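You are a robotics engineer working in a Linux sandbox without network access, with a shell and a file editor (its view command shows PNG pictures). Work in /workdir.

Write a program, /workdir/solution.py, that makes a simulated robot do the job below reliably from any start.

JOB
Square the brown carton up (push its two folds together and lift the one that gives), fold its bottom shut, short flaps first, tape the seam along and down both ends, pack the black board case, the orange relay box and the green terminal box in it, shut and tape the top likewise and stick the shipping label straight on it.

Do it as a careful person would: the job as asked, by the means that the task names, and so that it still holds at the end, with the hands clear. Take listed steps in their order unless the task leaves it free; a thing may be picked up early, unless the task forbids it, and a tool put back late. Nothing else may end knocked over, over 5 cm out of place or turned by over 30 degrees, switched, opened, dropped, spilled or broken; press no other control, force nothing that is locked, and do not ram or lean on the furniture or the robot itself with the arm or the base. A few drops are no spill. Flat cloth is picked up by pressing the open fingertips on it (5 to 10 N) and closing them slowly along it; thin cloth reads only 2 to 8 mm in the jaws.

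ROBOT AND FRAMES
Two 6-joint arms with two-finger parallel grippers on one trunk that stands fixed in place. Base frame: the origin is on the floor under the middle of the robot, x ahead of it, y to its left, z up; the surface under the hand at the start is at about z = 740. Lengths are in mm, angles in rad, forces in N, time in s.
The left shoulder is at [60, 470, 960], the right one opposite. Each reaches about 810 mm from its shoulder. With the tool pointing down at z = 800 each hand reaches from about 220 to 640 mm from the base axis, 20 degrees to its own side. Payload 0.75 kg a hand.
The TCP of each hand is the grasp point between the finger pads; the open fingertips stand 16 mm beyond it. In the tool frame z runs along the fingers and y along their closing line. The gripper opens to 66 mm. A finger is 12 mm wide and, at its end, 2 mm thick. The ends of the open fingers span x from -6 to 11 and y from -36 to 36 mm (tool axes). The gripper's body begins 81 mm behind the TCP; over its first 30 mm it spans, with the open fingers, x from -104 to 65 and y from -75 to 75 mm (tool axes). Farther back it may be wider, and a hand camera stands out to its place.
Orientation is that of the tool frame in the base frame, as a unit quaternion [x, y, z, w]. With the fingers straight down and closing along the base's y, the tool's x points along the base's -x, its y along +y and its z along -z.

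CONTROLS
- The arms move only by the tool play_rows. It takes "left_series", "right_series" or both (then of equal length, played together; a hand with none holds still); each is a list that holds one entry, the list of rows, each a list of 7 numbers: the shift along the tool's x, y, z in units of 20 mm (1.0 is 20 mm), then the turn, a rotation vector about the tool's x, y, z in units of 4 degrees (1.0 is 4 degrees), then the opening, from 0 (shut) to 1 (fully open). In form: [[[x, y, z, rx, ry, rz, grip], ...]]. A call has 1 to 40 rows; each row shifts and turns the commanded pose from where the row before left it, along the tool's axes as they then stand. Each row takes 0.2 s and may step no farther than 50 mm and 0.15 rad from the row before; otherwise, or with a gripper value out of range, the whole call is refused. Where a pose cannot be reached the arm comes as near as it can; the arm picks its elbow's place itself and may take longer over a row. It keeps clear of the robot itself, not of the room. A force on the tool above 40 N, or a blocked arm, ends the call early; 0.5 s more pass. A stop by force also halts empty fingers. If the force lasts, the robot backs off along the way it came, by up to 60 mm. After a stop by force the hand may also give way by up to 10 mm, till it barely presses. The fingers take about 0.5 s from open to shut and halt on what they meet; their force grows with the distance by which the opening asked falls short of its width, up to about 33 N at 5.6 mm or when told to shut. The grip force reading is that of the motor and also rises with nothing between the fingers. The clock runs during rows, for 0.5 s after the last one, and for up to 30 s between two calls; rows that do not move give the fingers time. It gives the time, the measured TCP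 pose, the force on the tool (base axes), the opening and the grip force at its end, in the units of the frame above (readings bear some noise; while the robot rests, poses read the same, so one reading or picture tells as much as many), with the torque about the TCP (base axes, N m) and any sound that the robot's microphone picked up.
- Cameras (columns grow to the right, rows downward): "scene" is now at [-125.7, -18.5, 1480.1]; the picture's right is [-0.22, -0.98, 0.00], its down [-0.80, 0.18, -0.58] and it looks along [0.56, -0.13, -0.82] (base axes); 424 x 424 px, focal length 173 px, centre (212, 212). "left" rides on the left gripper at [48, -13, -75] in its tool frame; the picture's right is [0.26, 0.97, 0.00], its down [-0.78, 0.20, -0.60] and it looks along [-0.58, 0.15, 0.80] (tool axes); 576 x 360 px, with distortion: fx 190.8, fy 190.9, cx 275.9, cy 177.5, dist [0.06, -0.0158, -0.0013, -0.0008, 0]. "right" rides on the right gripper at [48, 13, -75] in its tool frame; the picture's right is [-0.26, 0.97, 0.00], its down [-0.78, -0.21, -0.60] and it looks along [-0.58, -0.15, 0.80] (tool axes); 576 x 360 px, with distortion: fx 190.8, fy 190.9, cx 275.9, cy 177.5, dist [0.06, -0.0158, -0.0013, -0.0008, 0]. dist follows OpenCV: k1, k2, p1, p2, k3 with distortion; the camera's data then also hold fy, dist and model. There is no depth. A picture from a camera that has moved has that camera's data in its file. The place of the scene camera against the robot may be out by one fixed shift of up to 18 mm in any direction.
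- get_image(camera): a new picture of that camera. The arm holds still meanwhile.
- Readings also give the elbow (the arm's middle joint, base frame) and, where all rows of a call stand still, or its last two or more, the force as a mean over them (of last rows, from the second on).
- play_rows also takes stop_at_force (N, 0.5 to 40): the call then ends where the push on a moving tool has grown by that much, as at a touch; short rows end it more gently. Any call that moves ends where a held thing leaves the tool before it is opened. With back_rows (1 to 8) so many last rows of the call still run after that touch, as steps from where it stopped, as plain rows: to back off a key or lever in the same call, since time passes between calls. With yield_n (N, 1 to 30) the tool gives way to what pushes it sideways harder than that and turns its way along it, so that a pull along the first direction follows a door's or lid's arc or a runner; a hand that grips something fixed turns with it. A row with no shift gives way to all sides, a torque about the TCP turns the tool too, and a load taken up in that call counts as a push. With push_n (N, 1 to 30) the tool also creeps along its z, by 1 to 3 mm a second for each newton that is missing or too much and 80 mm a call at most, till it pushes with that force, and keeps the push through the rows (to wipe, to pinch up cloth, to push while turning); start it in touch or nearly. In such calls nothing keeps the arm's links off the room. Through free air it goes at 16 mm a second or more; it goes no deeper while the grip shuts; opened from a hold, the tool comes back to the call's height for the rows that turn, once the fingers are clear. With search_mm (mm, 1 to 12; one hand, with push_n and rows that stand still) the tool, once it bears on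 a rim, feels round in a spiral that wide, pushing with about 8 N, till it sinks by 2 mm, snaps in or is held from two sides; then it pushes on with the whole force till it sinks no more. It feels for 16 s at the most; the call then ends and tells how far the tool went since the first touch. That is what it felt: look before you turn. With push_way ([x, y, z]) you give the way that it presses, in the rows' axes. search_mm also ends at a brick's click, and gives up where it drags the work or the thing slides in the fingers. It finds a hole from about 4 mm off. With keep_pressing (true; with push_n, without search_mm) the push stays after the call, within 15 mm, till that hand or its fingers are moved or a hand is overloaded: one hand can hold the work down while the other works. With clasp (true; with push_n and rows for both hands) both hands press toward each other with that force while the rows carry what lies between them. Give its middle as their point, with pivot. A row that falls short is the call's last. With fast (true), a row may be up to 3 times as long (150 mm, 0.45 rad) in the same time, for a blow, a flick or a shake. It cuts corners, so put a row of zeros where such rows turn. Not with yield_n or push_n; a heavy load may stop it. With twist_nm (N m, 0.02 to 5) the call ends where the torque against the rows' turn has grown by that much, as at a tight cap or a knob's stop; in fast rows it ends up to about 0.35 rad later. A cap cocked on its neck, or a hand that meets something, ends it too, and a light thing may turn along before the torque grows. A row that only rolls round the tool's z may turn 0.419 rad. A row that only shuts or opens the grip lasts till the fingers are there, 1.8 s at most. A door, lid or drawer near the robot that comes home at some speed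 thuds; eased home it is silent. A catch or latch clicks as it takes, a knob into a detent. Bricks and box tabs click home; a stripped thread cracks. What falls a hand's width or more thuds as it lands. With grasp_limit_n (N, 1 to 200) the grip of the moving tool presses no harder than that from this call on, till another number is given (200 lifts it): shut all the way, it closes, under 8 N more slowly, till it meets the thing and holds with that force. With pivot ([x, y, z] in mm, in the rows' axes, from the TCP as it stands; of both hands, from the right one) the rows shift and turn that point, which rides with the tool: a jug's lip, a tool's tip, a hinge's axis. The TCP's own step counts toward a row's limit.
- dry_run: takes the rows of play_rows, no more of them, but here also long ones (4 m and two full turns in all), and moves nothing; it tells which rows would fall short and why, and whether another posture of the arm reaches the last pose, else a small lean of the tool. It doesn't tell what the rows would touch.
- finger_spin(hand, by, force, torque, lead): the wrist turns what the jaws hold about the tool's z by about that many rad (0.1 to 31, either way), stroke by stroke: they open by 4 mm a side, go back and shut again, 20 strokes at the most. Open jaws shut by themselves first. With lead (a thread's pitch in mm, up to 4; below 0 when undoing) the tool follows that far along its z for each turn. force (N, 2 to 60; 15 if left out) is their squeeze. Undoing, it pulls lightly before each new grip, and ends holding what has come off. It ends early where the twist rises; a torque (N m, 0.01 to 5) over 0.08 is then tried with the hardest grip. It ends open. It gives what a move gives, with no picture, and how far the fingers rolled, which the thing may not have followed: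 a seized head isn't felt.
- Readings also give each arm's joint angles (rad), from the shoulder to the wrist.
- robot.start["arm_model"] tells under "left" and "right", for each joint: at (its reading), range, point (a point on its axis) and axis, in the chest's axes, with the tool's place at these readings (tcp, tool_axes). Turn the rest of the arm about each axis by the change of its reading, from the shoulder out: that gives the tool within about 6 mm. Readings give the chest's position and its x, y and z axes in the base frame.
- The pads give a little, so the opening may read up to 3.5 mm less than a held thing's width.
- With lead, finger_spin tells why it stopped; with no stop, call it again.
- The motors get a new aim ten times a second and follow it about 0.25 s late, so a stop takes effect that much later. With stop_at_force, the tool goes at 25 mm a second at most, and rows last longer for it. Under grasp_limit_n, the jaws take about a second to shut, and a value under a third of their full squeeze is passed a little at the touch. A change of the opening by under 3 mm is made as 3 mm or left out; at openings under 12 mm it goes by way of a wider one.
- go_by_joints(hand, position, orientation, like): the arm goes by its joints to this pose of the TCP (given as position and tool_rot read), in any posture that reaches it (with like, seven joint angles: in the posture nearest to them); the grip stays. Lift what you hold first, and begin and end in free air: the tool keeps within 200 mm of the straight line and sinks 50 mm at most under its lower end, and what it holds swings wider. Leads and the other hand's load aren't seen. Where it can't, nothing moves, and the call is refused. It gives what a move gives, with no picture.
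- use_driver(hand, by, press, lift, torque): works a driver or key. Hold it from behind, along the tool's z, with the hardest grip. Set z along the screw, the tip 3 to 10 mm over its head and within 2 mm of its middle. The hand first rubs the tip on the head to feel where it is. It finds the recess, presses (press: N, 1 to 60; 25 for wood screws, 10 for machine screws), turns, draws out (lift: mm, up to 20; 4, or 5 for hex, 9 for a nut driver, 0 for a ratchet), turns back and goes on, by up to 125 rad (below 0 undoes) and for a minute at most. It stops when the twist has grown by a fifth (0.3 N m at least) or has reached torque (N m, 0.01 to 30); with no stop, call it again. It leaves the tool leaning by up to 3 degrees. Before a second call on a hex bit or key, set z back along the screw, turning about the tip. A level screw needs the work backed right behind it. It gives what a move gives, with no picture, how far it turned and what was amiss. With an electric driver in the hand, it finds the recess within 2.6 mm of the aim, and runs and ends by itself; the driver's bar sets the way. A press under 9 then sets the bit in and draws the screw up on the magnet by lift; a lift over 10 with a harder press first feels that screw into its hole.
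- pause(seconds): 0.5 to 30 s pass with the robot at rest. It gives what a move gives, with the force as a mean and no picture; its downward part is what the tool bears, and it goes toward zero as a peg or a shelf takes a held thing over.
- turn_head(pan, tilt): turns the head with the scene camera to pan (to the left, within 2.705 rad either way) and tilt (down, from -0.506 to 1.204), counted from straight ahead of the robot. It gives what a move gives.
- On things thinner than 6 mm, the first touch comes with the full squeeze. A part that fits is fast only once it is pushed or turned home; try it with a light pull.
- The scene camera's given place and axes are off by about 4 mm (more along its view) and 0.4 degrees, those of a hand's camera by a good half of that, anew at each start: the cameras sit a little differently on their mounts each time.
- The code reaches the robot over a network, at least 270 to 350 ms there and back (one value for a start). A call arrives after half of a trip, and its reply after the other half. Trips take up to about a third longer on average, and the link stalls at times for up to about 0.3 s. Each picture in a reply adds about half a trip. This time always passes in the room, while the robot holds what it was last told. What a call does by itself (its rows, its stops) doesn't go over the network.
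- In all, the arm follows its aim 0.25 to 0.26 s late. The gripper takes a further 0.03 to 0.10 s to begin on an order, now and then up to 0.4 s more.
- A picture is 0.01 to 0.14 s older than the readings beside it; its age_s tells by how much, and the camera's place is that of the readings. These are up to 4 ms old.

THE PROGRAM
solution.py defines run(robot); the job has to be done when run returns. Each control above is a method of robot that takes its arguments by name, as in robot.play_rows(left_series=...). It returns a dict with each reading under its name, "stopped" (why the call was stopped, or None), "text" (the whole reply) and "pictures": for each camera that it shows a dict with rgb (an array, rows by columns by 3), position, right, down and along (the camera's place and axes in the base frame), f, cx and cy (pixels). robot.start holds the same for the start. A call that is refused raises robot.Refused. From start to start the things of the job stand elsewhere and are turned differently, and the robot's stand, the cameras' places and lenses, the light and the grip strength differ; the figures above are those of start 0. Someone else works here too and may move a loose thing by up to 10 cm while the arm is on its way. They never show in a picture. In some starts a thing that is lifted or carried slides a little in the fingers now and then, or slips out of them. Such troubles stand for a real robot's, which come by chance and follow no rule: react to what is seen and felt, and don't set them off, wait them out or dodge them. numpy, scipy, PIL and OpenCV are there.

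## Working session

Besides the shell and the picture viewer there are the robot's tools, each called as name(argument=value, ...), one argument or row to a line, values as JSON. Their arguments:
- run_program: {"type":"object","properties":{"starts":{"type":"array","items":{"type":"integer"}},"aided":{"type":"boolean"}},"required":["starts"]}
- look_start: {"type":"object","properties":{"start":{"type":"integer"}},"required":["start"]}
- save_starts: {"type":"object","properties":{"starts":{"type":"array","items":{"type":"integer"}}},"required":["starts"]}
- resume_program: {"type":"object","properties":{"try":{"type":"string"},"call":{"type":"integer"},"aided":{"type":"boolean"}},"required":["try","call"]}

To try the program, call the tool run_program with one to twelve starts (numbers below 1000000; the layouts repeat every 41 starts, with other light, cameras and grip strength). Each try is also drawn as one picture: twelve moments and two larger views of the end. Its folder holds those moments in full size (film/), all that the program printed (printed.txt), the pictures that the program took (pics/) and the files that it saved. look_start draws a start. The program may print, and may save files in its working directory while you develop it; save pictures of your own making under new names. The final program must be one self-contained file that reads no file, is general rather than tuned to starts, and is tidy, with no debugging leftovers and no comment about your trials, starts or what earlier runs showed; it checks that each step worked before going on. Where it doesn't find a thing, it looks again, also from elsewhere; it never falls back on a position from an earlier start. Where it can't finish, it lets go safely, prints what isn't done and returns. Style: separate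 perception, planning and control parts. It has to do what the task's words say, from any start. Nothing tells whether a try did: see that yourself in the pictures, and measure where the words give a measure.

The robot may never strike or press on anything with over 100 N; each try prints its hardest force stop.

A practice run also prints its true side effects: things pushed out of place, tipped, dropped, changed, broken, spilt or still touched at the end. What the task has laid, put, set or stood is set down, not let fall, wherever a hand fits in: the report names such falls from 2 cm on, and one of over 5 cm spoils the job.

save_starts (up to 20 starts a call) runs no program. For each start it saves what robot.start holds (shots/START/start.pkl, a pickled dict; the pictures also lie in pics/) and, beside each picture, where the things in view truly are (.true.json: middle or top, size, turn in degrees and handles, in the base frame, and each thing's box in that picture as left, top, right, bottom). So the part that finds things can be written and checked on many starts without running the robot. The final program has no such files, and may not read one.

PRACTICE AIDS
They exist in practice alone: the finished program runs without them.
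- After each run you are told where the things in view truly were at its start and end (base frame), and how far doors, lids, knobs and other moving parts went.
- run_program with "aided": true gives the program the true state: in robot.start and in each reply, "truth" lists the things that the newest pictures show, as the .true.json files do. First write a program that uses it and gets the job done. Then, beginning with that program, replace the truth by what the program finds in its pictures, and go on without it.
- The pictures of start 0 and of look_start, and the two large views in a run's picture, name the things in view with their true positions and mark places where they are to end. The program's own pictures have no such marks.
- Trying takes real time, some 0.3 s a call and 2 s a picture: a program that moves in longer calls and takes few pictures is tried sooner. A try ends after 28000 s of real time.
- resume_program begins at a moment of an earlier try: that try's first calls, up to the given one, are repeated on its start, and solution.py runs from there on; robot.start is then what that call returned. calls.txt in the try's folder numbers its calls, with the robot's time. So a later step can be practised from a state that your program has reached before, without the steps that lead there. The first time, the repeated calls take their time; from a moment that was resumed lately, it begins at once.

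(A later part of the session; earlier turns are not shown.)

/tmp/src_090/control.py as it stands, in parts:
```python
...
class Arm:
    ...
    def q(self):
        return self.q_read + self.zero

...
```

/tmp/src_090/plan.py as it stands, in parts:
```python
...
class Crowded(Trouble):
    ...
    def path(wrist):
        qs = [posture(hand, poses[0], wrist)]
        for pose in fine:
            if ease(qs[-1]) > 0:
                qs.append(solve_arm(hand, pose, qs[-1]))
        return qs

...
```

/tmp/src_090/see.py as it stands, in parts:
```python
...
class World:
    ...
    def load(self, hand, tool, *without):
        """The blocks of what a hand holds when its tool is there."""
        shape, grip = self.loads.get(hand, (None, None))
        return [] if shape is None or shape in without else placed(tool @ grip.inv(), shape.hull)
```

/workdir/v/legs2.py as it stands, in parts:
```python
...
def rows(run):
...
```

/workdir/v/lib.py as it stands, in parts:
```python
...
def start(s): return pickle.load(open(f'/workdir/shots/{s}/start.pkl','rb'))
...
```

View /workdir/runs/090_start40/film.png

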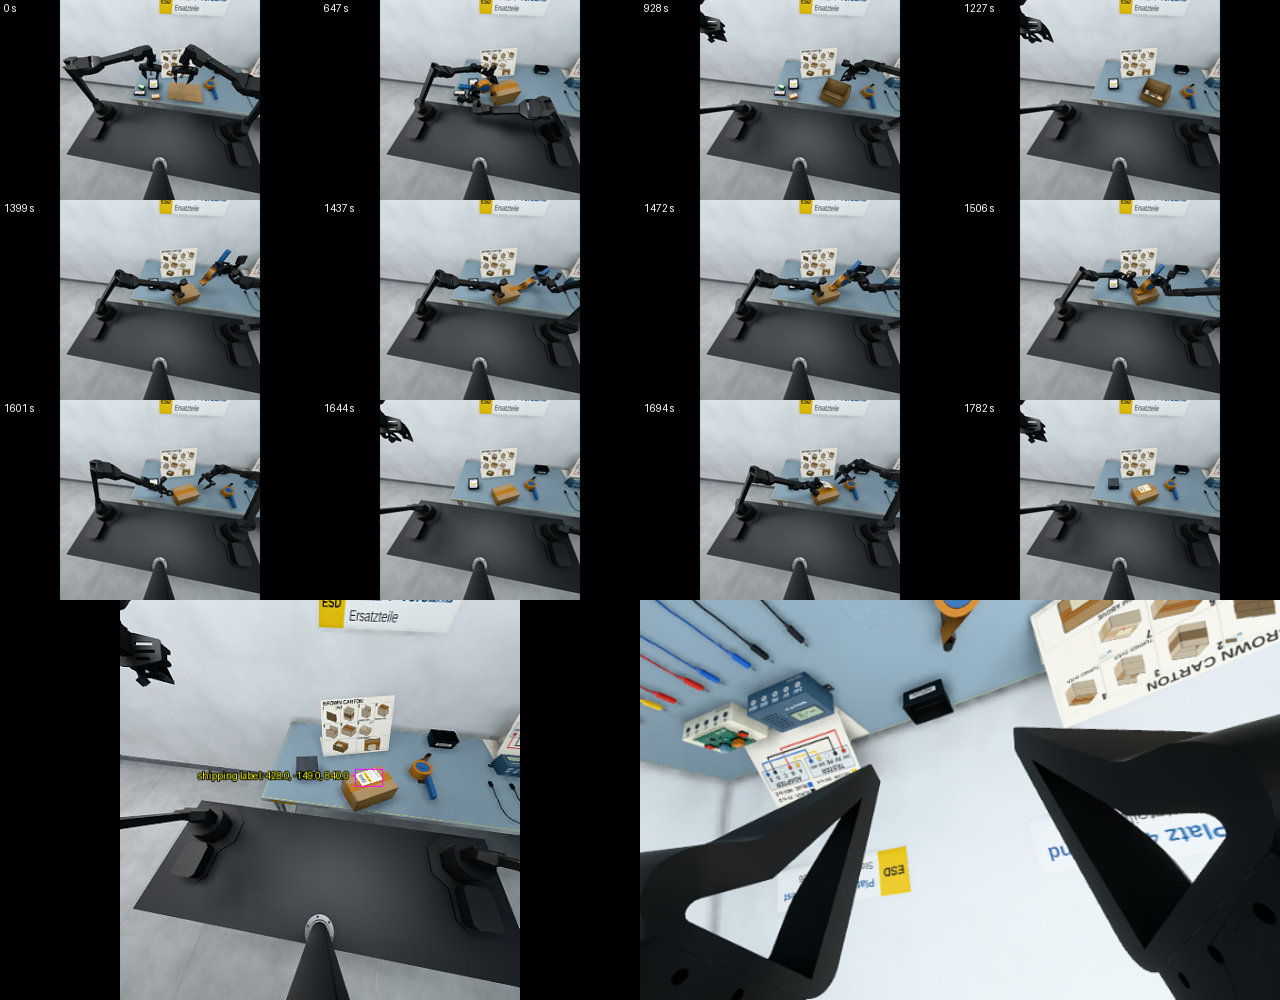

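```bash
cd /workdir/runs/090_start40; ls; ls film; ls pics | wc -l; ls pics | tail -12; tail -5 calls.txt; head -5 calls.txt; python3 -c "
from PIL import Image; import glob
for f in sorted(glob.glob('film/*'))+['film.png']: print(f, Image.open(f).size)"
```

```text
calls.txt
film
film.png
pics
printed.txt
solution.py
00_0s.png
01_647s.png
02_928s.png
03_1227s.png
04_1399s.png
05_1437s.png
06_1472s.png
07_1506s.png
08_1601s.png
09_1644s.png
10_1694s.png
11_1782s.png
386
747_scene.json
747_scene.png
754_scene.json
754_scene.png
764_left.json
764_left.png
768_scene.json
768_scene.png
797_scene.json
797_scene.png
798_scene.json
798_scene.png
756 1771.0 s play_rows
757 1775.8 s play_rows
758 1781.0 s play_rows
759 1781.3 s get_image
760 1782.0 s get_image
1 4.3 s play_rows
2 5.4 s go_by_joints
3 10.6 s play_rows
4 11.7 s go_by_joints
5 12.0 s get_image
film/00_0s.png (640, 400)
film/01_647s.png (640, 400)
film/02_928s.png (640, 400)
film/03_1227s.png (640, 400)
film/04_1399s.png (640, 400)
film/05_1437s.png (640, 400)
film/06_1472s.png (640, 400)
film/07_1506s.png (640, 400)
film/08_1601s.png (640, 400)
film/09_1644s.png (640, 400)
film/10_1694s.png (640, 400)
film/11_1782s.png (640, 400)
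film.png (1280, 1000)
```

```bash
cd /workdir && cat > v/ver.py <<'E'
import sys,glob,os,json,cv2,numpy as np,re
run=sys.argv[1]; rows=[]
def zoom(f,at,half):
    c=json.load(open(f[:-4]+'.json')); d=np.array(at)-c['position']; z=d@c['along']; u=c['cx']+c['f']*(d@c['right'])/z; v=c['cy']+c['f']*(d@c['down'])/z
    return cv2.resize(cv2.getRectSubPix(cv2.imread(f),(int(half*2.4),half*2),(u,v)),(240,200),interpolation=cv2.INTER_CUBIC)
def hand(f): return cv2.resize(cv2.imread(f)[:,72:504],(240,200),interpolation=cv2.INTER_AREA)
for s in sys.argv[2:]:
    fs=sorted(glob.glob('runs/%s_start%s/pics/*.png'%(run,s)),key=lambda f:int(os.path.basename(f).split('_')[0])); q=''.join(os.path.basename(f).split('_')[1][0] for f in fs)
    m=[x.start() for x in re.finditer('(?=sslrs)',q) if q[x.start()-4:x.start()-1]=='rsl' or q[x.start()-3:x.start()]=='rsl' or 'rsl' in q[x.start()-6:x.start()]]
    print(s,len(m),m)
    a,b=m[0],m[-1]; first=a+4+q[a+4:b].index('rsl'+'s'*3) ; rs=[i for i in range(a+4,b) if q[i]=='r' and i<first]
    dist=lambda f:json.load(open(f[:-4]+'.json'))['position']
    inside=[i for i in rs if np.hypot(dist(fs[i])[0]-385,dist(fs[i])[1]+255)<130 and dist(fs[i])[2]>960]
    ims=[zoom(fs[a+1],(385,-165,900),34),hand(fs[a+2]),hand(fs[a+3]),hand(fs[inside[-1]]),zoom(fs[b+1],(385,-165,830),30),hand(fs[b+2]),hand(fs[b+3]),zoom(fs[-1],(395,-160,830),30)]
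    cv2.putText(ims[0],s,(3,18),0,.6,(0,255,255),2); rows.append(np.hstack(ims))
cv2.imwrite('v/a.png',np.vstack(rows))
E
python3 v/ver.py 090 40 74 116 158 201 244; cp v/a.png v/b.png; python3 v/ver.py 090 287 292 296 298 303 304
```

```text
40 2 [91, 178]
74 2 [91, 178]
116 2 [89, 174]
158 2 [111, 200]
201 2 [93, 183]
244 2 [101, 193]
287 2 [91, 186]
292 2 [97, 185]
296 2 [91, 182]
298 2 [97, 182]
303 2 [96, 181]
304 2 [91, 176]
```

View /workdir/v/b.png

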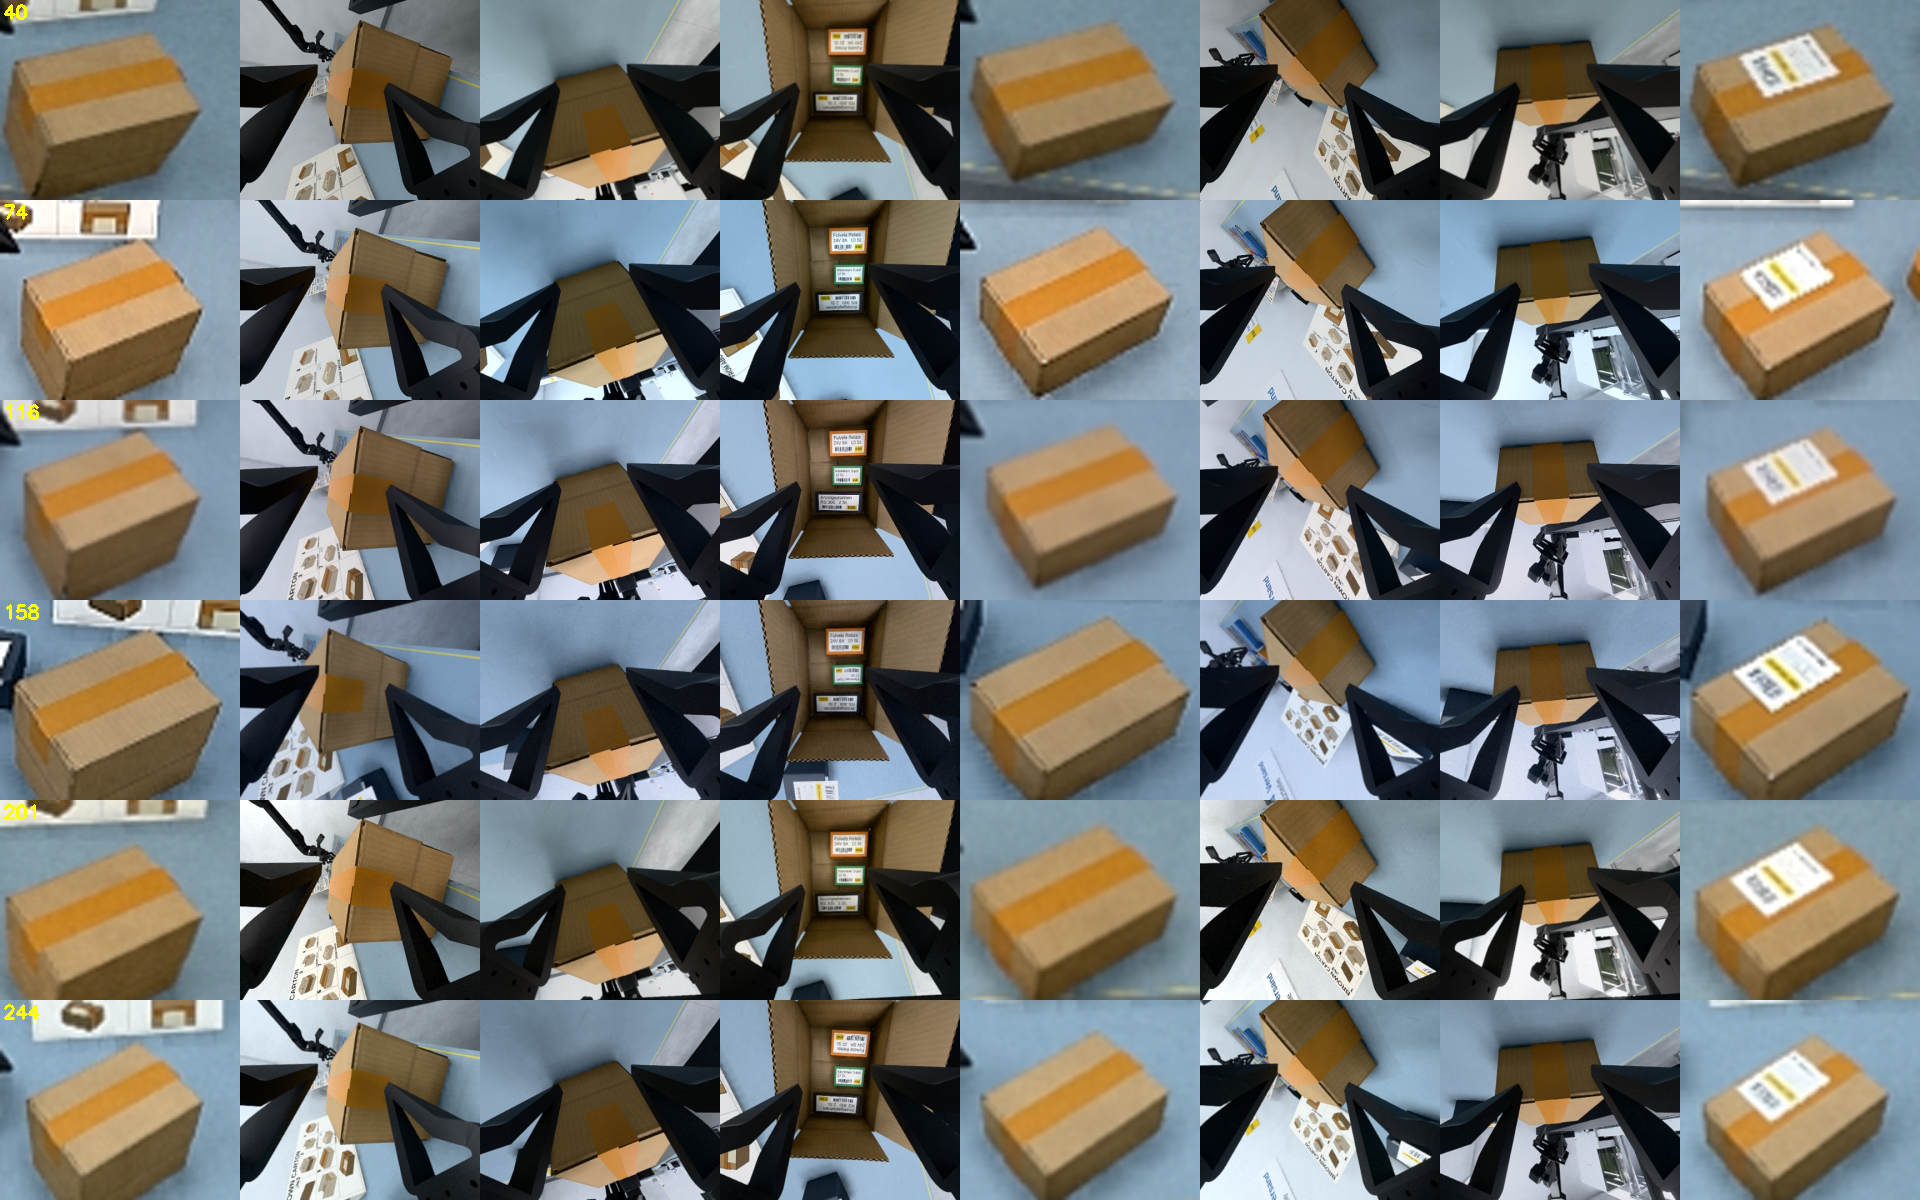

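View /workdir/v/a.png

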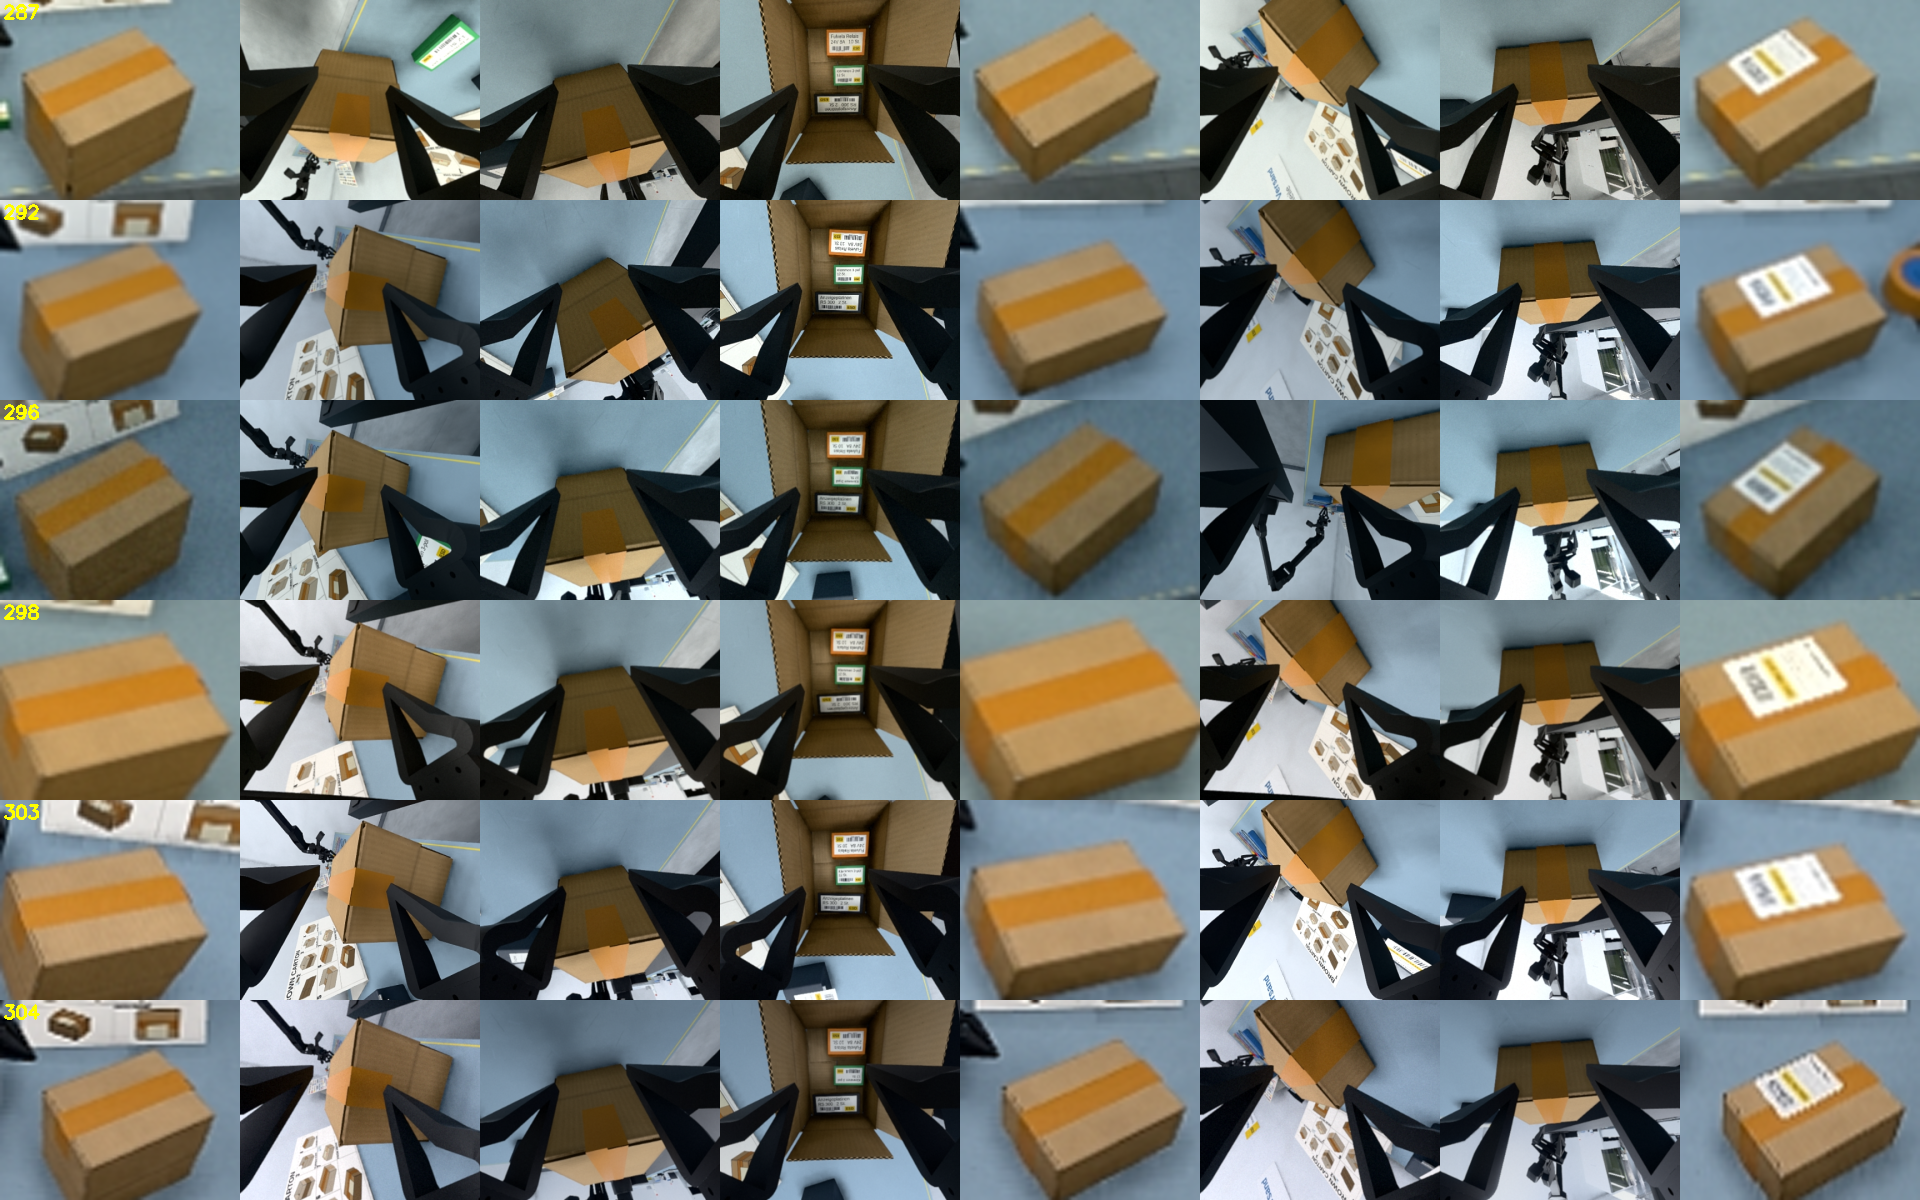

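```bash
cd /workdir && sed -n 11,118p src/moves.py; cd runs/090_start158; cat printed.txt; ls pics | grep png | sed -n 18,75p | tr '\n' ' '
```

```text
def leaning(toward, degrees):
    """The tool's z when the hand leans that far from upright, toward a side."""
    return -np.cos(np.radians(degrees)) * Z - np.sin(np.radians(degrees)) * toward


def slanting(*leans):
    """The tool's z when the hand leans toward several sides at once, each a side and degrees."""
    return unit(-Z - sum(np.tan(np.radians(degrees)) * toward for toward, degrees in leans))


def fingertips(point, R, pressing=NO_PUSH):
    """The tool pose with the axes R whose fingertips, pressing that way, touch the point."""
    return Pose(point - R @ (vec(2, 0, 16) + vec(6, 2, 0) * np.tanh(4 * pressing @ R)), R)


def against(waypoints, down, share=1.0):
    """The pushes with which the other hand keeps the carton in place against those of the waypoints."""
    return [-share * LEVEL * push - down * Z for _, push in waypoints]


def plan_dragging(hand, spot, start, end):
    """A hand presses on a spot of the flat carton and draws it along."""
    first, last = (resting(*place) @ spot for place in (start, end))
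    home = LEVEL * (SHOULDER[hand] - (first + last) / 2)
    R = axes(leaning(unit(home), np.interp(np.linalg.norm(home), (420, 620), (15, 42))), x=SENSE[hand] * np.cross(home, Z))
    way = [fingertips(resting(*place) @ spot, R, -Z) for place in np.linspace(start, end, 5)]
    return [{hand: (way[0].shifted(70 * Z), 0)}, {hand: [way[0].shifted(14 * Z), way[0], -8 * Z], "pace": 8},
            {hand: way[1:], "pace": 10}, {hand: [NO_PUSH, way[-1].shifted(70 * Z)], "pace": 12}]


def together(plans):
    return [functools.reduce(dict.__or__, stages) for stages in zip(*plans)]


def squared(carton):
    """What squaring makes of a lying carton."""
    return carton.but(place=place_of(resting(*carton.place) @ Pose(np.interp(carton.angle, (15, 75), (40, 0)) * X)), angle=88)


class Squaring:
    """The parts of squaring a lying carton. It only gives if its folds are pushed together at the height of their creases.

    rise is how much higher than that the right hand has to go."""

    def __init__(self, carton, rise=0.0):
        self.first, self.base, self.rise = carton.angle, resting(*carton.place), rise
        self.along, self.across = self.base.R[:, :2].T

    def fold(self, angle, side):
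        shift = np.ptp(np.interp((self.first, angle), (15, 75), (0, 40)))
        return self.base @ (vec(shift + side * LENGTH / 2, 0, BOARD) + (side > 0) * WIDTH * rot(Y, -angle)[:, 0])

    def stop(self, angle, away=0, up=0):
        """The shut left hand on the bench at the left fold."""
        R = axes(leaning(-self.along, 38), x=-self.across)
        return fingertips(self.fold(angle, -1) - (2 + away) * self.along + (up - 2) * Z, R)

    def fork(self, angle, away=0, up=0, lean=30, finger=1):
        """The open right hand with its right fingertip (1) or its left one (-1) at the right fold."""
        R = axes(leaning(self.along, lean), x=-self.across)
        tip = self.fold(angle, 1) + away * self.along + (up + self.rise - 1) * Z
        return fingertips(tip, R).shifted(-finger * np.sign(self.along @ R[:, 1]) * OPEN / 2 * R[:, 1])

    def feeling(self):
        """Both hands come down beside the folds; those of a flat carton are low enough for both to feel the bench."""
        first, flat = self.first, self.first < 6
        down = (BENCH + 2 - self.fold(first, 1)[2]) * flat
        return [dict(left=(self.stop(first, 13, 70), 0), right=(self.fork(first, 22, 70), OPEN)),
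                dict(left=self.stop(first, 10, 12), right=self.fork(first, 13, down + 12), pace=12, settle=1.5),
                dict(left=(self.stop(first, 8), -4 * Z), right=(self.fork(first, 13, down), -6 * Z * flat), pace=4, rest=1)]

    def gripping(self):
        return [dict(right=(self.fork(self.first, 8), NO_PUSH), pace=4, settle=0.8),
                dict(left=(self.stop(self.first), -2 * Z), right=self.fork(self.first), pace=4)] + self.lifting((self.first,))

    def lifting(self, *stretches):
        def stage(angles):
            forces = np.interp(angles, (8, 15, 25, 35, 45, 60), (20, 16, 12, 8, 6, 5))
            downs = np.interp(angles, (8, 15, 60, 88), (-2, 0, 0, 4))
            return dict(left=[(self.stop(a), force * self.along + min(down, 0) * Z) for a, force, down in zip(angles, forces, downs)],
                        right=[(self.fork(a), force * unit(self.fold(a, -1) - self.fold(a, 1)) - max(down, 0) * Z)
                               for a, force, down in zip(angles, forces, downs)], pace=10)

        return [stage([angle for angle in angles if angle >= self.first]) for angles in stretches if max(angles) >= self.first]

    def opening(self):
        return self.lifting((8,), (15,), (22, 30))

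    def giving_up(self):
        return self.lifting((self.first,)) + [
            dict(left=(self.stop(self.first, 10), NO_PUSH), right=(self.fork(self.first, 13), NO_PUSH), pace=6)]

    def finishing(self):
        """Up to square; then the right hand presses on top, the left one leaves, and the carton is bent over and let back."""
        def pressing(angle, down, up=0):
            return self.fork(angle, -64, BOARD + 1 + up, -8, -1), -down * (Z + np.interp(angle, (88, 100), (0.2, 0)) * self.along)

        return self.lifting((35, 45, 60), (75, 88)) + [
            dict(right=[(self.fork(88, lean=3), -4.5 * self.along - 12 * Z), pressing(88, 22)], pace=10),
            dict(left=[(self.stop(88, 10, 3), NO_PUSH), self.stop(88, 50, 8)], right=[pressing(91, 22), pressing(100, 20)], pace=8),
            dict(left=self.stop(88, 130, 200)),
            dict(right=[pressing(*point) for point in ((110, 13), (120, 10), (130, 10), (136, 17))], pace=8, rest=3),
            dict(right=[pressing(*point) for point in ((135, 6), (120, 4), (105, 1, 3), (90, 0, 12))], pace=8),
            dict(right=self.fork(88, -40, 60, 10, -1))]

    def plan(self):
        return self.feeling() + self.gripping() + self.opening() + self.finishing()

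Trouble: a move ended early: stopped in row 7 (right hand): the force on the tool passed its limit at 60 N (the readings are from after the stop); the commanded pose is now the measured one
Trouble: the carton does not give
Trouble: the carton does not give
The carton is packed, taped and labelled.
048_right.png 051_right.png 054_right.png 057_right.png 059_scene.png 060_scene.png 061_scene.png 062_scene.png 063_scene.png 064_scene.png 065_scene.png 066_scene.png 067_scene.png 068_scene.png 069_scene.png 070_scene.png 071_scene.png 073_left.png 092_scene.png 101_scene.png 108_scene.png 109_scene.png 110_scene.png 111_scene.png 112_scene.png 117_scene.png 137_scene.png 138_scene.png 139_scene.png 140_scene.png 141_scene.png 142_scene.png 149_scene.png 170_scene.png 171_scene.png 172_scene.png 173_scene.png 174_scene.png 175_scene.png 181_scene.png 201_scene.png 202_scene.png 203_scene.png 204_scene.png 205_scene.png 206_scene.png 211_scene.png 236_scene.png 237_scene.png 240_scene.png 248_scene.png 249_scene.png 250_scene.png 268_scene.png 277_scene.png 289_scene.png 290_scene.png 302_scene.png 
```

```bash
cd /workdir && ./mk stop=3
```

```text
13:55:36 2880 lines
```

run_program(
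  starts=[158,35,199,240,42,43,45,47,48,49,51,53],
  aided=true,
)

```text
start 158: the program ran to its end; ended at 542 s after 231 calls; force stops 2, the hardest at 60 N; side effects: none; picture: runs/091_start158/film.png
truly, at the start (base frame, mm): brown carton middle [347.0, -174.0, 742.0], turned -94.0 degrees; black board case middle [426.0, 105.0, 753.0], turned 91.0 degrees; brown carton inside top [305.0, -171.0, 818.0], turned -94.0 degrees; orange relay box middle [301.0, 122.0, 757.0], turned 175.0 degrees; green terminal box middle [324.0, -17.0, 755.0], turned 176.0 degrees; shipping label middle [548.0, 15.0, 815.0], turned -107.0 degrees; brown carton left wall middle [349.0, -139.0, 748.0], turned to 2.0 degrees (shut 90.0, open 0.0); brown carton left bottom flap middle [267.0, -133.0, 748.0], turned to 0.0 degrees (shut 90.0, open 0.0); label feeder middle [573.0, 8.0, 777.0], turned -107.0 degrees; brown carton left top flap middle [432.0, -145.0, 748.0], turned to 0.0 degrees (shut 90.0, open 0.0); brown carton back top flap middle [423.0, -329.0, 751.0], turned to 0.0 degrees (shut 90.0, open 0.0); brown carton back wall middle [336.0, -323.0, 751.0], turned to 178.0 degrees (shut 90.0, open 0.0); brown carton front bottom flap middle [261.0, -168.0, 742.0], turned to 0.0 degrees (shut 90.0, open 0.0); brown carton front top flap middle [433.0, -180.0, 742.0], turned to 0.0 degrees (shut 90.0, open 0.0); brown carton back bottom flap middle [250.0, -317.0, 751.0], turned to 0.0 degrees (shut 90.0, open 0.0); blue tape gun middle [452.0, -644.0, 769.0], turned 1.0 degrees
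truly, at the end (base frame, mm): brown carton middle [385.0, -245.0, 742.0], turned -72.0 degrees; black board case middle [426.0, 105.0, 753.0], turned 91.0 degrees; orange relay box middle [301.0, 122.0, 757.0], turned 175.0 degrees; green terminal box middle [506.0, 137.0, 755.0], turned -179.0 degrees; shipping label middle [548.0, 15.0, 815.0], turned -107.0 degrees; brown carton back wall middle [389.0, -258.0, 895.0], turned to 95.3 degrees (shut 90.0, open 0.0); brown carton back top flap middle [471.0, -230.0, 895.0], turned to 0.4 degrees (shut 90.0, open 0.0); brown carton right wall middle [422.0, -357.0, 818.0], turned to 84.7 degrees (shut 90.0, open 0.0); brown carton back bottom flap middle [307.0, -285.0, 895.0], turned to 0.4 degrees (shut 90.0, open 0.0); brown carton right top flap middle [501.0, -331.0, 818.0], turned to -0.0 degrees (shut 90.0, open 0.0); brown carton right bottom flap middle [344.0, -383.0, 818.0], turned to -0.0 degrees (shut 90.0, open 0.0); brown carton left wall middle [352.0, -145.0, 819.0], turned to 84.7 degrees (shut 90.0, open 0.0); brown carton front bottom flap middle [303.0, -272.0, 742.0], turned to 0.3 degrees (shut 90.0, open 0.0); brown carton left top flap middle [430.0, -119.0, 819.0], turned to 0.3 degrees (shut 90.0, open 0.0); brown carton left bottom flap middle [274.0, -171.0, 819.0], turned to 0.3 degrees (shut 90.0, open 0.0); blue tape gun middle [452.0, -644.0, 769.0], turned 1.0 degrees
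truly, parts that move: brown carton left wall turns from 90 (shut) to 0 (open) degrees: 2 at the start, 2 to 135 on the way, 84.7 at the end; brown carton left bottom flap turns from 90 (shut) to 0 (open) degrees: 0 at the start, 0 to 0.3 on the way, 0.3 at the end; brown carton left top flap turns from 90 (shut) to 0 (open) degrees: 0 at the start, 0 to 0.3 on the way, 0.3 at the end; brown carton back top flap turns from 90 (shut) to 0 (open) degrees: 0 at the start, 0 to 0.5 on the way, 0.4 at the end; brown carton back wall turns from 90 (shut) to 0 (open) degrees: 178 at the start, 45 to 178 on the way, 95.3 at the end; brown carton front bottom flap turns from 90 (shut) to 0 (open) degrees: 0 at the start, 0 to 0.3 on the way, 0.3 at the end; brown carton front top flap turns from 90 (shut) to 0 (open) degrees: 0 at the start, 0 to 0.2 on the way, 0.2 at the end; brown carton back bottom flap turns from 90 (shut) to 0 (open) degrees: 0 at the start, 0 to 0.4 on the way, 0.4 at the end

start 35: the program ran to its end; ended at 299 s after 119 calls; force stops 0; side effects: none; picture: runs/091_start35/film.png
truly, at the start (base frame, mm): brown carton middle [347.0, -174.0, 742.0], turned -94.0 degrees; black board case middle [426.0, 105.0, 753.0], turned 91.0 degrees; brown carton inside top [305.0, -171.0, 818.0], turned -94.0 degrees; orange relay box middle [301.0, 122.0, 757.0], turned 175.0 degrees; green terminal box middle [324.0, -16.0, 755.0], turned 176.0 degrees; shipping label middle [548.0, 15.0, 815.0], turned -107.0 degrees; brown carton left wall middle [350.0, -139.0, 748.0], turned to 2.0 degrees (shut 90.0, open 0.0); label feeder middle [573.0, 8.0, 777.0], turned -107.0 degrees; brown carton left bottom flap middle [267.0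, -133.0, 748.0], turned to 0.0 degrees (shut 90.0, open 0.0); brown carton back wall middle [337.0, -323.0, 751.0], turned to 178.0 degrees (shut 90.0, open 0.0); brown carton left top flap middle [432.0, -144.0, 748.0], turned to 0.0 degrees (shut 90.0, open 0.0); brown carton back top flap middle [423.0, -329.0, 751.0], turned to 0.0 degrees (shut 90.0, open 0.0); brown carton back bottom flap middle [250.0, -317.0, 751.0], turned to 0.0 degrees (shut 90.0, open 0.0); brown carton front top flap middle [433.0, -180.0, 742.0], turned to 0.0 degrees (shut 90.0, open 0.0); brown carton front bottom flap middle [261.0, -168.0, 742.0], turned to 0.0 degrees (shut 90.0, open 0.0)
truly, at the end (base frame, mm): brown carton middle [404.0, -236.0, 742.0], turned -69.0 degrees; black board case middle [426.0, 105.0, 753.0], turned 91.0 degrees; orange relay box middle [301.0, 122.0, 757.0], turned 175.0 degrees; green terminal box middle [506.0, 137.0, 755.0], turned -178.0 degrees; shipping label middle [548.0, 15.0, 815.0], turned -107.0 degrees; brown carton back wall middle [408.0, -248.0, 895.0], turned to 94.8 degrees (shut 90.0, open 0.0); brown carton back top flap middle [489.0, -217.0, 895.0], turned to 0.4 degrees (shut 90.0, open 0.0); brown carton right wall middle [446.0, -346.0, 818.0], turned to 85.2 degrees (shut 90.0, open 0.0); brown carton back bottom flap middle [327.0, -278.0, 895.0], turned to 0.0 degrees (shut 90.0, open 0.0); brown carton right top flap middle [523.0, -317.0, 818.0], turned to -0.0 degrees (shut 90.0, open 0.0); brown carton right bottom flap middle [368.0, -376.0, 818.0], turned to -0.0 degrees (shut 90.0, open 0.0); brown carton left wall middle [366.0, -137.0, 819.0], turned to 85.2 degrees (shut 90.0, open 0.0); brown carton front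 bottom flap middle [323.0, -267.0, 742.0], turned to 0.0 degrees (shut 90.0, open 0.0); brown carton left top flap middle [443.0, -108.0, 819.0], turned to 0.2 degrees (shut 90.0, open 0.0); brown carton left bottom flap middle [289.0, -167.0, 819.0], turned to 0.0 degrees (shut 90.0, open 0.0); carton leaflet middle [773.0, -347.0, 873.0], turned -101.0 degrees
truly, parts that move: brown carton left wall turns from 90 (shut) to 0 (open) degrees: 2 at the start, 2 to 135 on the way, 85.2 at the end; brown carton left bottom flap turns from 90 (shut) to 0 (open) degrees: 0 at the start, 0 to 0 on the way, 0 at the end; brown carton back wall turns from 90 (shut) to 0 (open) degrees: 178 at the start, 45 to 178 on the way, 94.8 at the end; brown carton left top flap turns from 90 (shut) to 0 (open) degrees: 0 at the start, 0 to 0.2 on the way, 0.2 at the end; brown carton back top flap turns from 90 (shut) to 0 (open) degrees: 0 at the start, 0 to 0.5 on the way, 0.4 at the end; brown carton back bottom flap turns from 90 (shut) to 0 (open) degrees: 0 at the start, 0 to 0 on the way, 0 at the end; brown carton front top flap turns from 90 (shut) to 0 (open) degrees: 0 at the start, 0 to 0.2 on the way, 0.2 at the end; brown carton front bottom flap turns from 90 (shut) to 0 (open) degrees: 0 at the start, 0 to 0.1 on the way, 0 at the end

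start 199: the program ran to its end; ended at 301 s after 121 calls; force stops 0; side effects: none; picture: runs/091_start199/film.png
truly, at the start (base frame, mm): brown carton middle [347.0, -174.0, 742.0], turned -94.0 degrees; black board case middle [426.0, 105.0, 753.0], turned 91.0 degrees; brown carton inside top [305.0, -171.0, 818.0], turned -94.0 degrees; orange relay box middle [301.0, 122.0, 757.0], turned 175.0 degrees; green terminal box middle [324.0, -17.0, 755.0], turned 176.0 degrees; shipping label middle [548.0, 15.0, 815.0], turned -107.0 degrees; brown carton back top flap middle [423.0, -329.0, 751.0], turned to 0.0 degrees (shut 90.0, open 0.0); brown carton back wall middle [336.0, -323.0, 751.0], turned to 178.0 degrees (shut 90.0, open 0.0); brown carton front top flap middle [433.0, -180.0, 742.0], turned to 0.0 degrees (shut 90.0, open 0.0); brown carton back bottom flap middle [250.0, -317.0, 751.0], turned to 0.0 degrees (shut 90.0, open 0.0); brown carton left top flap middle [432.0, -145.0, 748.0], turned to 0.0 degrees (shut 90.0, open 0.0); brown carton left wall middle [349.0, -139.0, 748.0], turned to 2.0 degrees (shut 90.0, open 0.0); brown carton front bottom flap middle [261.0, -168.0, 742.0], turned to 0.0 degrees (shut 90.0, open 0.0); brown carton left bottom flap middle [267.0, -133.0, 748.0], turned to 0.0 degrees (shut 90.0, open 0.0); label feeder middle [573.0, 8.0, 777.0], turned -107.0 degrees; carton leaflet middle [773.0, -347.0, 873.0], turned -101.0 degrees
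truly, at the end (base frame, mm): brown carton middle [404.0, -236.0, 742.0], turned -70.0 degrees; black board case middle [426.0, 105.0, 753.0], turned 91.0 degrees; orange relay box middle [301.0, 122.0, 757.0], turned 175.0 degrees; green terminal box middle [506.0, 137.0, 755.0], turned 179.0 degrees; shipping label middle [548.0, 15.0, 815.0], turned -107.0 degrees; brown carton back wall middle [408.0, -248.0, 895.0], turned to 94.7 degrees (shut 90.0, open 0.0); brown carton back top flap middle [489.0, -218.0, 895.0], turned to 0.2 degrees (shut 90.0, open 0.0); brown carton right wall middle [444.0, -347.0, 818.0], turned to 85.3 degrees (shut 90.0, open 0.0); brown carton back bottom flap middle [327.0, -277.0, 895.0], turned to 0.0 degrees (shut 90.0, open 0.0); brown carton right top flap middle [522.0, -318.0, 818.0], turned to 0.2 degrees (shut 90.0, open 0.0); brown carton right bottom flap middle [367.0, -375.0, 818.0], turned to -0.0 degrees (shut 90.0, open 0.0); brown carton left wall middle [368.0, -137.0, 819.0], turned to 85.3 degrees (shut 90.0, open 0.0); brown carton front bottom flap middle [323.0, -266.0, 742.0], turned to 0.1 degrees (shut 90.0, open 0.0); brown carton left top flap middle [445.0, -108.0, 819.0], turned to -0.1 degrees (shut 90.0, open 0.0); brown carton left bottom flap middle [290.0, -165.0, 819.0], turned to 0.0 degrees (shut 90.0, open 0.0); carton leaflet middle [773.0, -347.0, 873.0], turned -101.0 degrees
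truly, parts that move: brown carton back top flap turns from 90 (shut) to 0 (open) degrees: 0 at the start, 0 to 0.5 on the way, 0.2 at the end; brown carton back wall turns from 90 (shut) to 0 (open) degrees: 178 at the start, 45 to 178 on the way, 94.7 at the end; brown carton front top flap turns from 90 (shut) to 0 (open) degrees: 0 at the start, 0 to 0.5 on the way, 0.5 at the end; brown carton back bottom flap turns from 90 (shut) to 0 (open) degrees: 0 at the start, 0 to 0 on the way, 0 at the end; brown carton left top flap turns from 90 (shut) to 0 (open) degrees: 0 at the start, -0.1 to 0.1 on the way, -0.1 at the end; brown carton left wall turns from 90 (shut) to 0 (open) degrees: 2 at the start, 2 to 135 on the way, 85.3 at the end; brown carton front bottom flap turns from 90 (shut) to 0 (open) degrees: 0 at the start, 0 to 0.1 on the way, 0.1 at the end; brown carton left bottom flap turns from 90 (shut) to 0 (open) degrees: 0 at the start, 0 to 0 on the way, 0 at the end

start 240: the program ran to its end; ended at 376 s after 152 calls; force stops 0; side effects: none; picture: runs/091_start240/film.png
truly, at the start (base frame, mm): brown carton middle [347.0, -174.0, 742.0], turned -94.0 degrees; black board case middle [426.0, 105.0, 753.0], turned 91.0 degrees; brown carton inside top [305.0, -171.0, 818.0], turned -94.0 degrees; orange relay box middle [301.0, 122.0, 757.0], turned 175.0 degrees; green terminal box middle [324.0, -17.0, 755.0], turned 176.0 degrees; shipping label middle [548.0, 15.0, 815.0], turned -107.0 degrees; brown carton back top flap middle [423.0, -329.0, 751.0], turned to 0.0 degrees (shut 90.0, open 0.0); brown carton back wall middle [336.0, -323.0, 751.0], turned to 178.0 degrees (shut 90.0, open 0.0); brown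 carton front top flap middle [433.0, -180.0, 742.0], turned to 0.0 degrees (shut 90.0, open 0.0); brown carton back bottom flap middle [250.0, -317.0, 751.0], turned to 0.0 degrees (shut 90.0, open 0.0); brown carton left top flap middle [432.0, -145.0, 748.0], turned to 0.0 degrees (shut 90.0, open 0.0); brown carton left wall middle [349.0, -139.0, 748.0], turned to 2.0 degrees (shut 90.0, open 0.0); carton leaflet middle [773.0, -347.0, 873.0], turned -101.0 degrees; blue tape gun middle [452.0, -644.0, 769.0], turned 1.0 degrees; brown carton front bottom flap middle [261.0, -168.0, 742.0], turned to 0.0 degrees (shut 90.0, open 0.0); brown carton left bottom flap middle [267.0, -133.0, 748.0], turned to 0.0 degrees (shut 90.0, open 0.0)
truly, at the end (base frame, mm): brown carton middle [402.0, -237.0, 742.0], turned -69.0 degrees; black board case middle [426.0, 105.0, 753.0], turned 91.0 degrees; orange relay box middle [301.0, 122.0, 757.0], turned 175.0 degrees; green terminal box middle [506.0, 135.0, 755.0], turned -180.0 degrees; shipping label middle [548.0, 15.0, 815.0], turned -107.0 degrees; brown carton back wall middle [407.0, -249.0, 895.0], turned to 94.8 degrees (shut 90.0, open 0.0); brown carton back top flap middle [487.0, -217.0, 895.0], turned to 0.1 degrees (shut 90.0, open 0.0); brown carton right wall middle [445.0, -347.0, 818.0], turned to 85.2 degrees (shut 90.0, open 0.0); brown carton back bottom flap middle [326.0, -280.0, 895.0], turned to 0.0 degrees (shut 90.0, open 0.0); brown carton right top flap middle [521.0, -317.0, 818.0], turned to 0.3 degrees (shut 90.0, open 0.0); brown carton right bottom flap middle [368.0, -377.0, 818.0], turned to -0.0 degrees (shut 90.0, open 0.0); brown carton left wall middle [364.0, -138.0, 819.0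], turned to 85.2 degrees (shut 90.0, open 0.0); brown carton front bottom flap middle [322.0, -268.0, 742.0], turned to 0.0 degrees (shut 90.0, open 0.0); brown carton left top flap middle [441.0, -109.0, 819.0], turned to -0.2 degrees (shut 90.0, open 0.0); brown carton left bottom flap middle [287.0, -168.0, 819.0], turned to 0.0 degrees (shut 90.0, open 0.0); carton leaflet middle [773.0, -347.0, 873.0], turned -101.0 degrees
truly, parts that move: brown carton back top flap turns from 90 (shut) to 0 (open) degrees: 0 at the start, 0 to 0.5 on the way, 0.1 at the end; brown carton back wall turns from 90 (shut) to 0 (open) degrees: 178 at the start, 45 to 178 on the way, 94.8 at the end; brown carton front top flap turns from 90 (shut) to 0 (open) degrees: 0 at the start, 0 to 0.5 on the way, 0.5 at the end; brown carton back bottom flap turns from 90 (shut) to 0 (open) degrees: 0 at the start, 0 to 0 on the way, 0 at the end; brown carton left top flap turns from 90 (shut) to 0 (open) degrees: 0 at the start, -0.2 to 0.1 on the way, -0.2 at the end; brown carton left wall turns from 90 (shut) to 0 (open) degrees: 2 at the start, 2 to 135 on the way, 85.2 at the end; brown carton front bottom flap turns from 90 (shut) to 0 (open) degrees: 0 at the start, 0 to 0 on the way, 0 at the end; brown carton left bottom flap turns from 90 (shut) to 0 (open) degrees: 0 at the start, 0 to 0 on the way, 0 at the end

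start 42: the program ran to its end; ended at 395 s after 159 calls; force stops 0; side effects: none; picture: runs/091_start42/film.png
truly, at the start (base frame, mm): brown carton middle [418.0, -223.0, 742.0], turned -88.0 degrees; black board case middle [355.0, 125.0, 753.0], turned -2.0 degrees; brown carton inside top [376.0, -225.0, 818.0], turned -88.0 degrees; orange relay box middle [303.0, -68.0, 757.0], turned -179.0 degrees; green terminal box middle [476.0, -51.0, 755.0], turned 150.0 degrees; shipping label middle [506.0, 129.0, 815.0], turned -106.0 degrees; brown carton back wall middle [424.0, -373.0, 751.0], turned to 178.0 degrees (shut 90.0, open 0.0); brown carton back top flap middle [510.0, -369.0, 751.0], turned to 0.0 degrees (shut 90.0, open 0.0); brown carton back bottom flap middle [338.0, -376.0, 751.0], turned to 0.0 degrees (shut 90.0, open 0.0); brown carton front top flap middle [504.0, -219.0, 742.0], turned to 0.0 degrees (shut 90.0, open 0.0); brown carton left wall middle [416.0, -188.0, 748.0], turned to 2.0 degrees (shut 90.0, open 0.0); brown carton left top flap middle [499.0, -184.0, 748.0], turned to 0.0 degrees (shut 90.0, open 0.0); blue tape gun middle [466.0, -541.0, 769.0], turned -16.0 degrees; brown carton front bottom flap middle [332.0, -226.0, 742.0], turned to 0.0 degrees (shut 90.0, open 0.0); brown carton left bottom flap middle [334.0, -191.0, 748.0], turned to 0.0 degrees (shut 90.0, open 0.0); carton leaflet middle [765.0, -172.0, 873.0], turned -83.0 degrees
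truly, at the end (base frame, mm): brown carton middle [415.0, -235.0, 742.0], turned -67.0 degrees; black board case middle [355.0, 125.0, 753.0], turned -2.0 degrees; orange relay box middle [579.0, -62.0, 757.0], turned 31.0 degrees; green terminal box middle [472.0, 17.0, 755.0], turned 180.0 degrees; shipping label middle [506.0, 129.0, 815.0], turned -106.0 degrees; brown carton back wall middle [420.0, -246.0, 895.0], turned to 94.9 degrees (shut 90.0, open 0.0); brown carton back top flap middle [499.0, -212.0, 895.0], turned to 0.0 degrees (shut 90.0, open 0.0); brown carton right wall middle [462.0, -343.0, 818.0], turned to 85.1 degrees (shut 90.0, open 0.0); brown carton back bottom flap middle [341.0, -280.0, 895.0], turned to 0.0 degrees (shut 90.0, open 0.0); brown carton right top flap middle [538.0, -310.0, 818.0], turned to 0.1 degrees (shut 90.0, open 0.0); brown carton right bottom flap middle [387.0, -376.0, 818.0], turned to 0.1 degrees (shut 90.0, open 0.0); brown carton left wall middle [373.0, -138.0, 819.0], turned to 85.1 degrees (shut 90.0, open 0.0); brown carton front top flap middle [494.0, -200.0, 742.0], turned to 0.1 degrees (shut 90.0, open 0.0); brown carton front bottom flap middle [336.0, -269.0, 742.0], turned to 0.0 degrees (shut 90.0, open 0.0); brown carton left top flap middle [449.0, -105.0, 819.0], turned to 0.0 degrees (shut 90.0, open 0.0); brown carton left bottom flap middle [298.0, -171.0, 819.0], turned to 0.0 degrees (shut 90.0, open 0.0)
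truly, parts that move: brown carton back wall turns from 90 (shut) to 0 (open) degrees: 178 at the start, 45 to 178 on the way, 94.9 at the end; brown carton back top flap turns from 90 (shut) to 0 (open) degrees: 0 at the start, 0 to 0 on the way, 0 at the end; brown carton back bottom flap turns from 90 (shut) to 0 (open) degrees: 0 at the start, 0 to 0 on the way, 0 at the end; brown carton front top flap turns from 90 (shut) to 0 (open) degrees: 0 at the start, 0 to 0.1 on the way, 0.1 at the end; brown carton left wall turns from 90 (shut) to 0 (open) degrees: 2 at the start, 2 to 135 on the way, 85.1 at the end; brown carton left top flap turns from 90 (shut) to 0 (open) degrees: 0 at the start, 0 to 0 on the way, 0 at the end; brown carton front bottom flap turns from 90 (shut) to 0 (open) degrees: 0 at the start, 0 to 0 on the way, 0 at the end; brown carton left bottom flap turns from 90 (shut) to 0 (open) degrees: 0 at the start, 0 to 0 on the way, 0 at the end

start 43: the program ran to its end; ended at 326 s after 130 calls; force stops 0; side effects: none; picture: runs/091_start43/film.png
truly, at the start (base frame, mm): brown carton middle [386.0, -93.0, 742.0], turned -72.0 degrees; black board case middle [463.0, 256.0, 753.0], turned 63.0 degrees; brown carton inside top [346.0, -107.0, 818.0], turned -72.0 degrees; orange relay box middle [345.0, 115.0, 757.0], turned -28.0 degrees; green terminal box middle [501.0, 108.0, 755.0], turned -76.0 degrees; shipping label middle [612.0, 157.0, 815.0], turned -77.0 degrees; brown carton back wall middle [433.0, -236.0, 751.0], turned to 178.0 degrees (shut 90.0, open 0.0); brown carton back bottom flap middle [351.0, -263.0, 751.0], turned to 0.0 degrees (shut 90.0, open 0.0); brown carton back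 top flap middle [515.0, -209.0, 751.0], turned to 0.0 degrees (shut 90.0, open 0.0); brown carton left wall middle [375.0, -60.0, 748.0], turned to 2.0 degrees (shut 90.0, open 0.0); brown carton front bottom flap middle [304.0, -120.0, 742.0], turned to 0.0 degrees (shut 90.0, open 0.0); brown carton front top flap middle [468.0, -66.0, 742.0], turned to 0.0 degrees (shut 90.0, open 0.0); brown carton left bottom flap middle [296.0, -86.0, 748.0], turned to 0.0 degrees (shut 90.0, open 0.0); brown carton left top flap middle [453.0, -34.0, 748.0], turned to 0.0 degrees (shut 90.0, open 0.0); blue tape gun middle [501.0, -531.0, 769.0], turned -12.0 degrees; label feeder middle [637.0, 163.0, 777.0], turned -77.0 degrees
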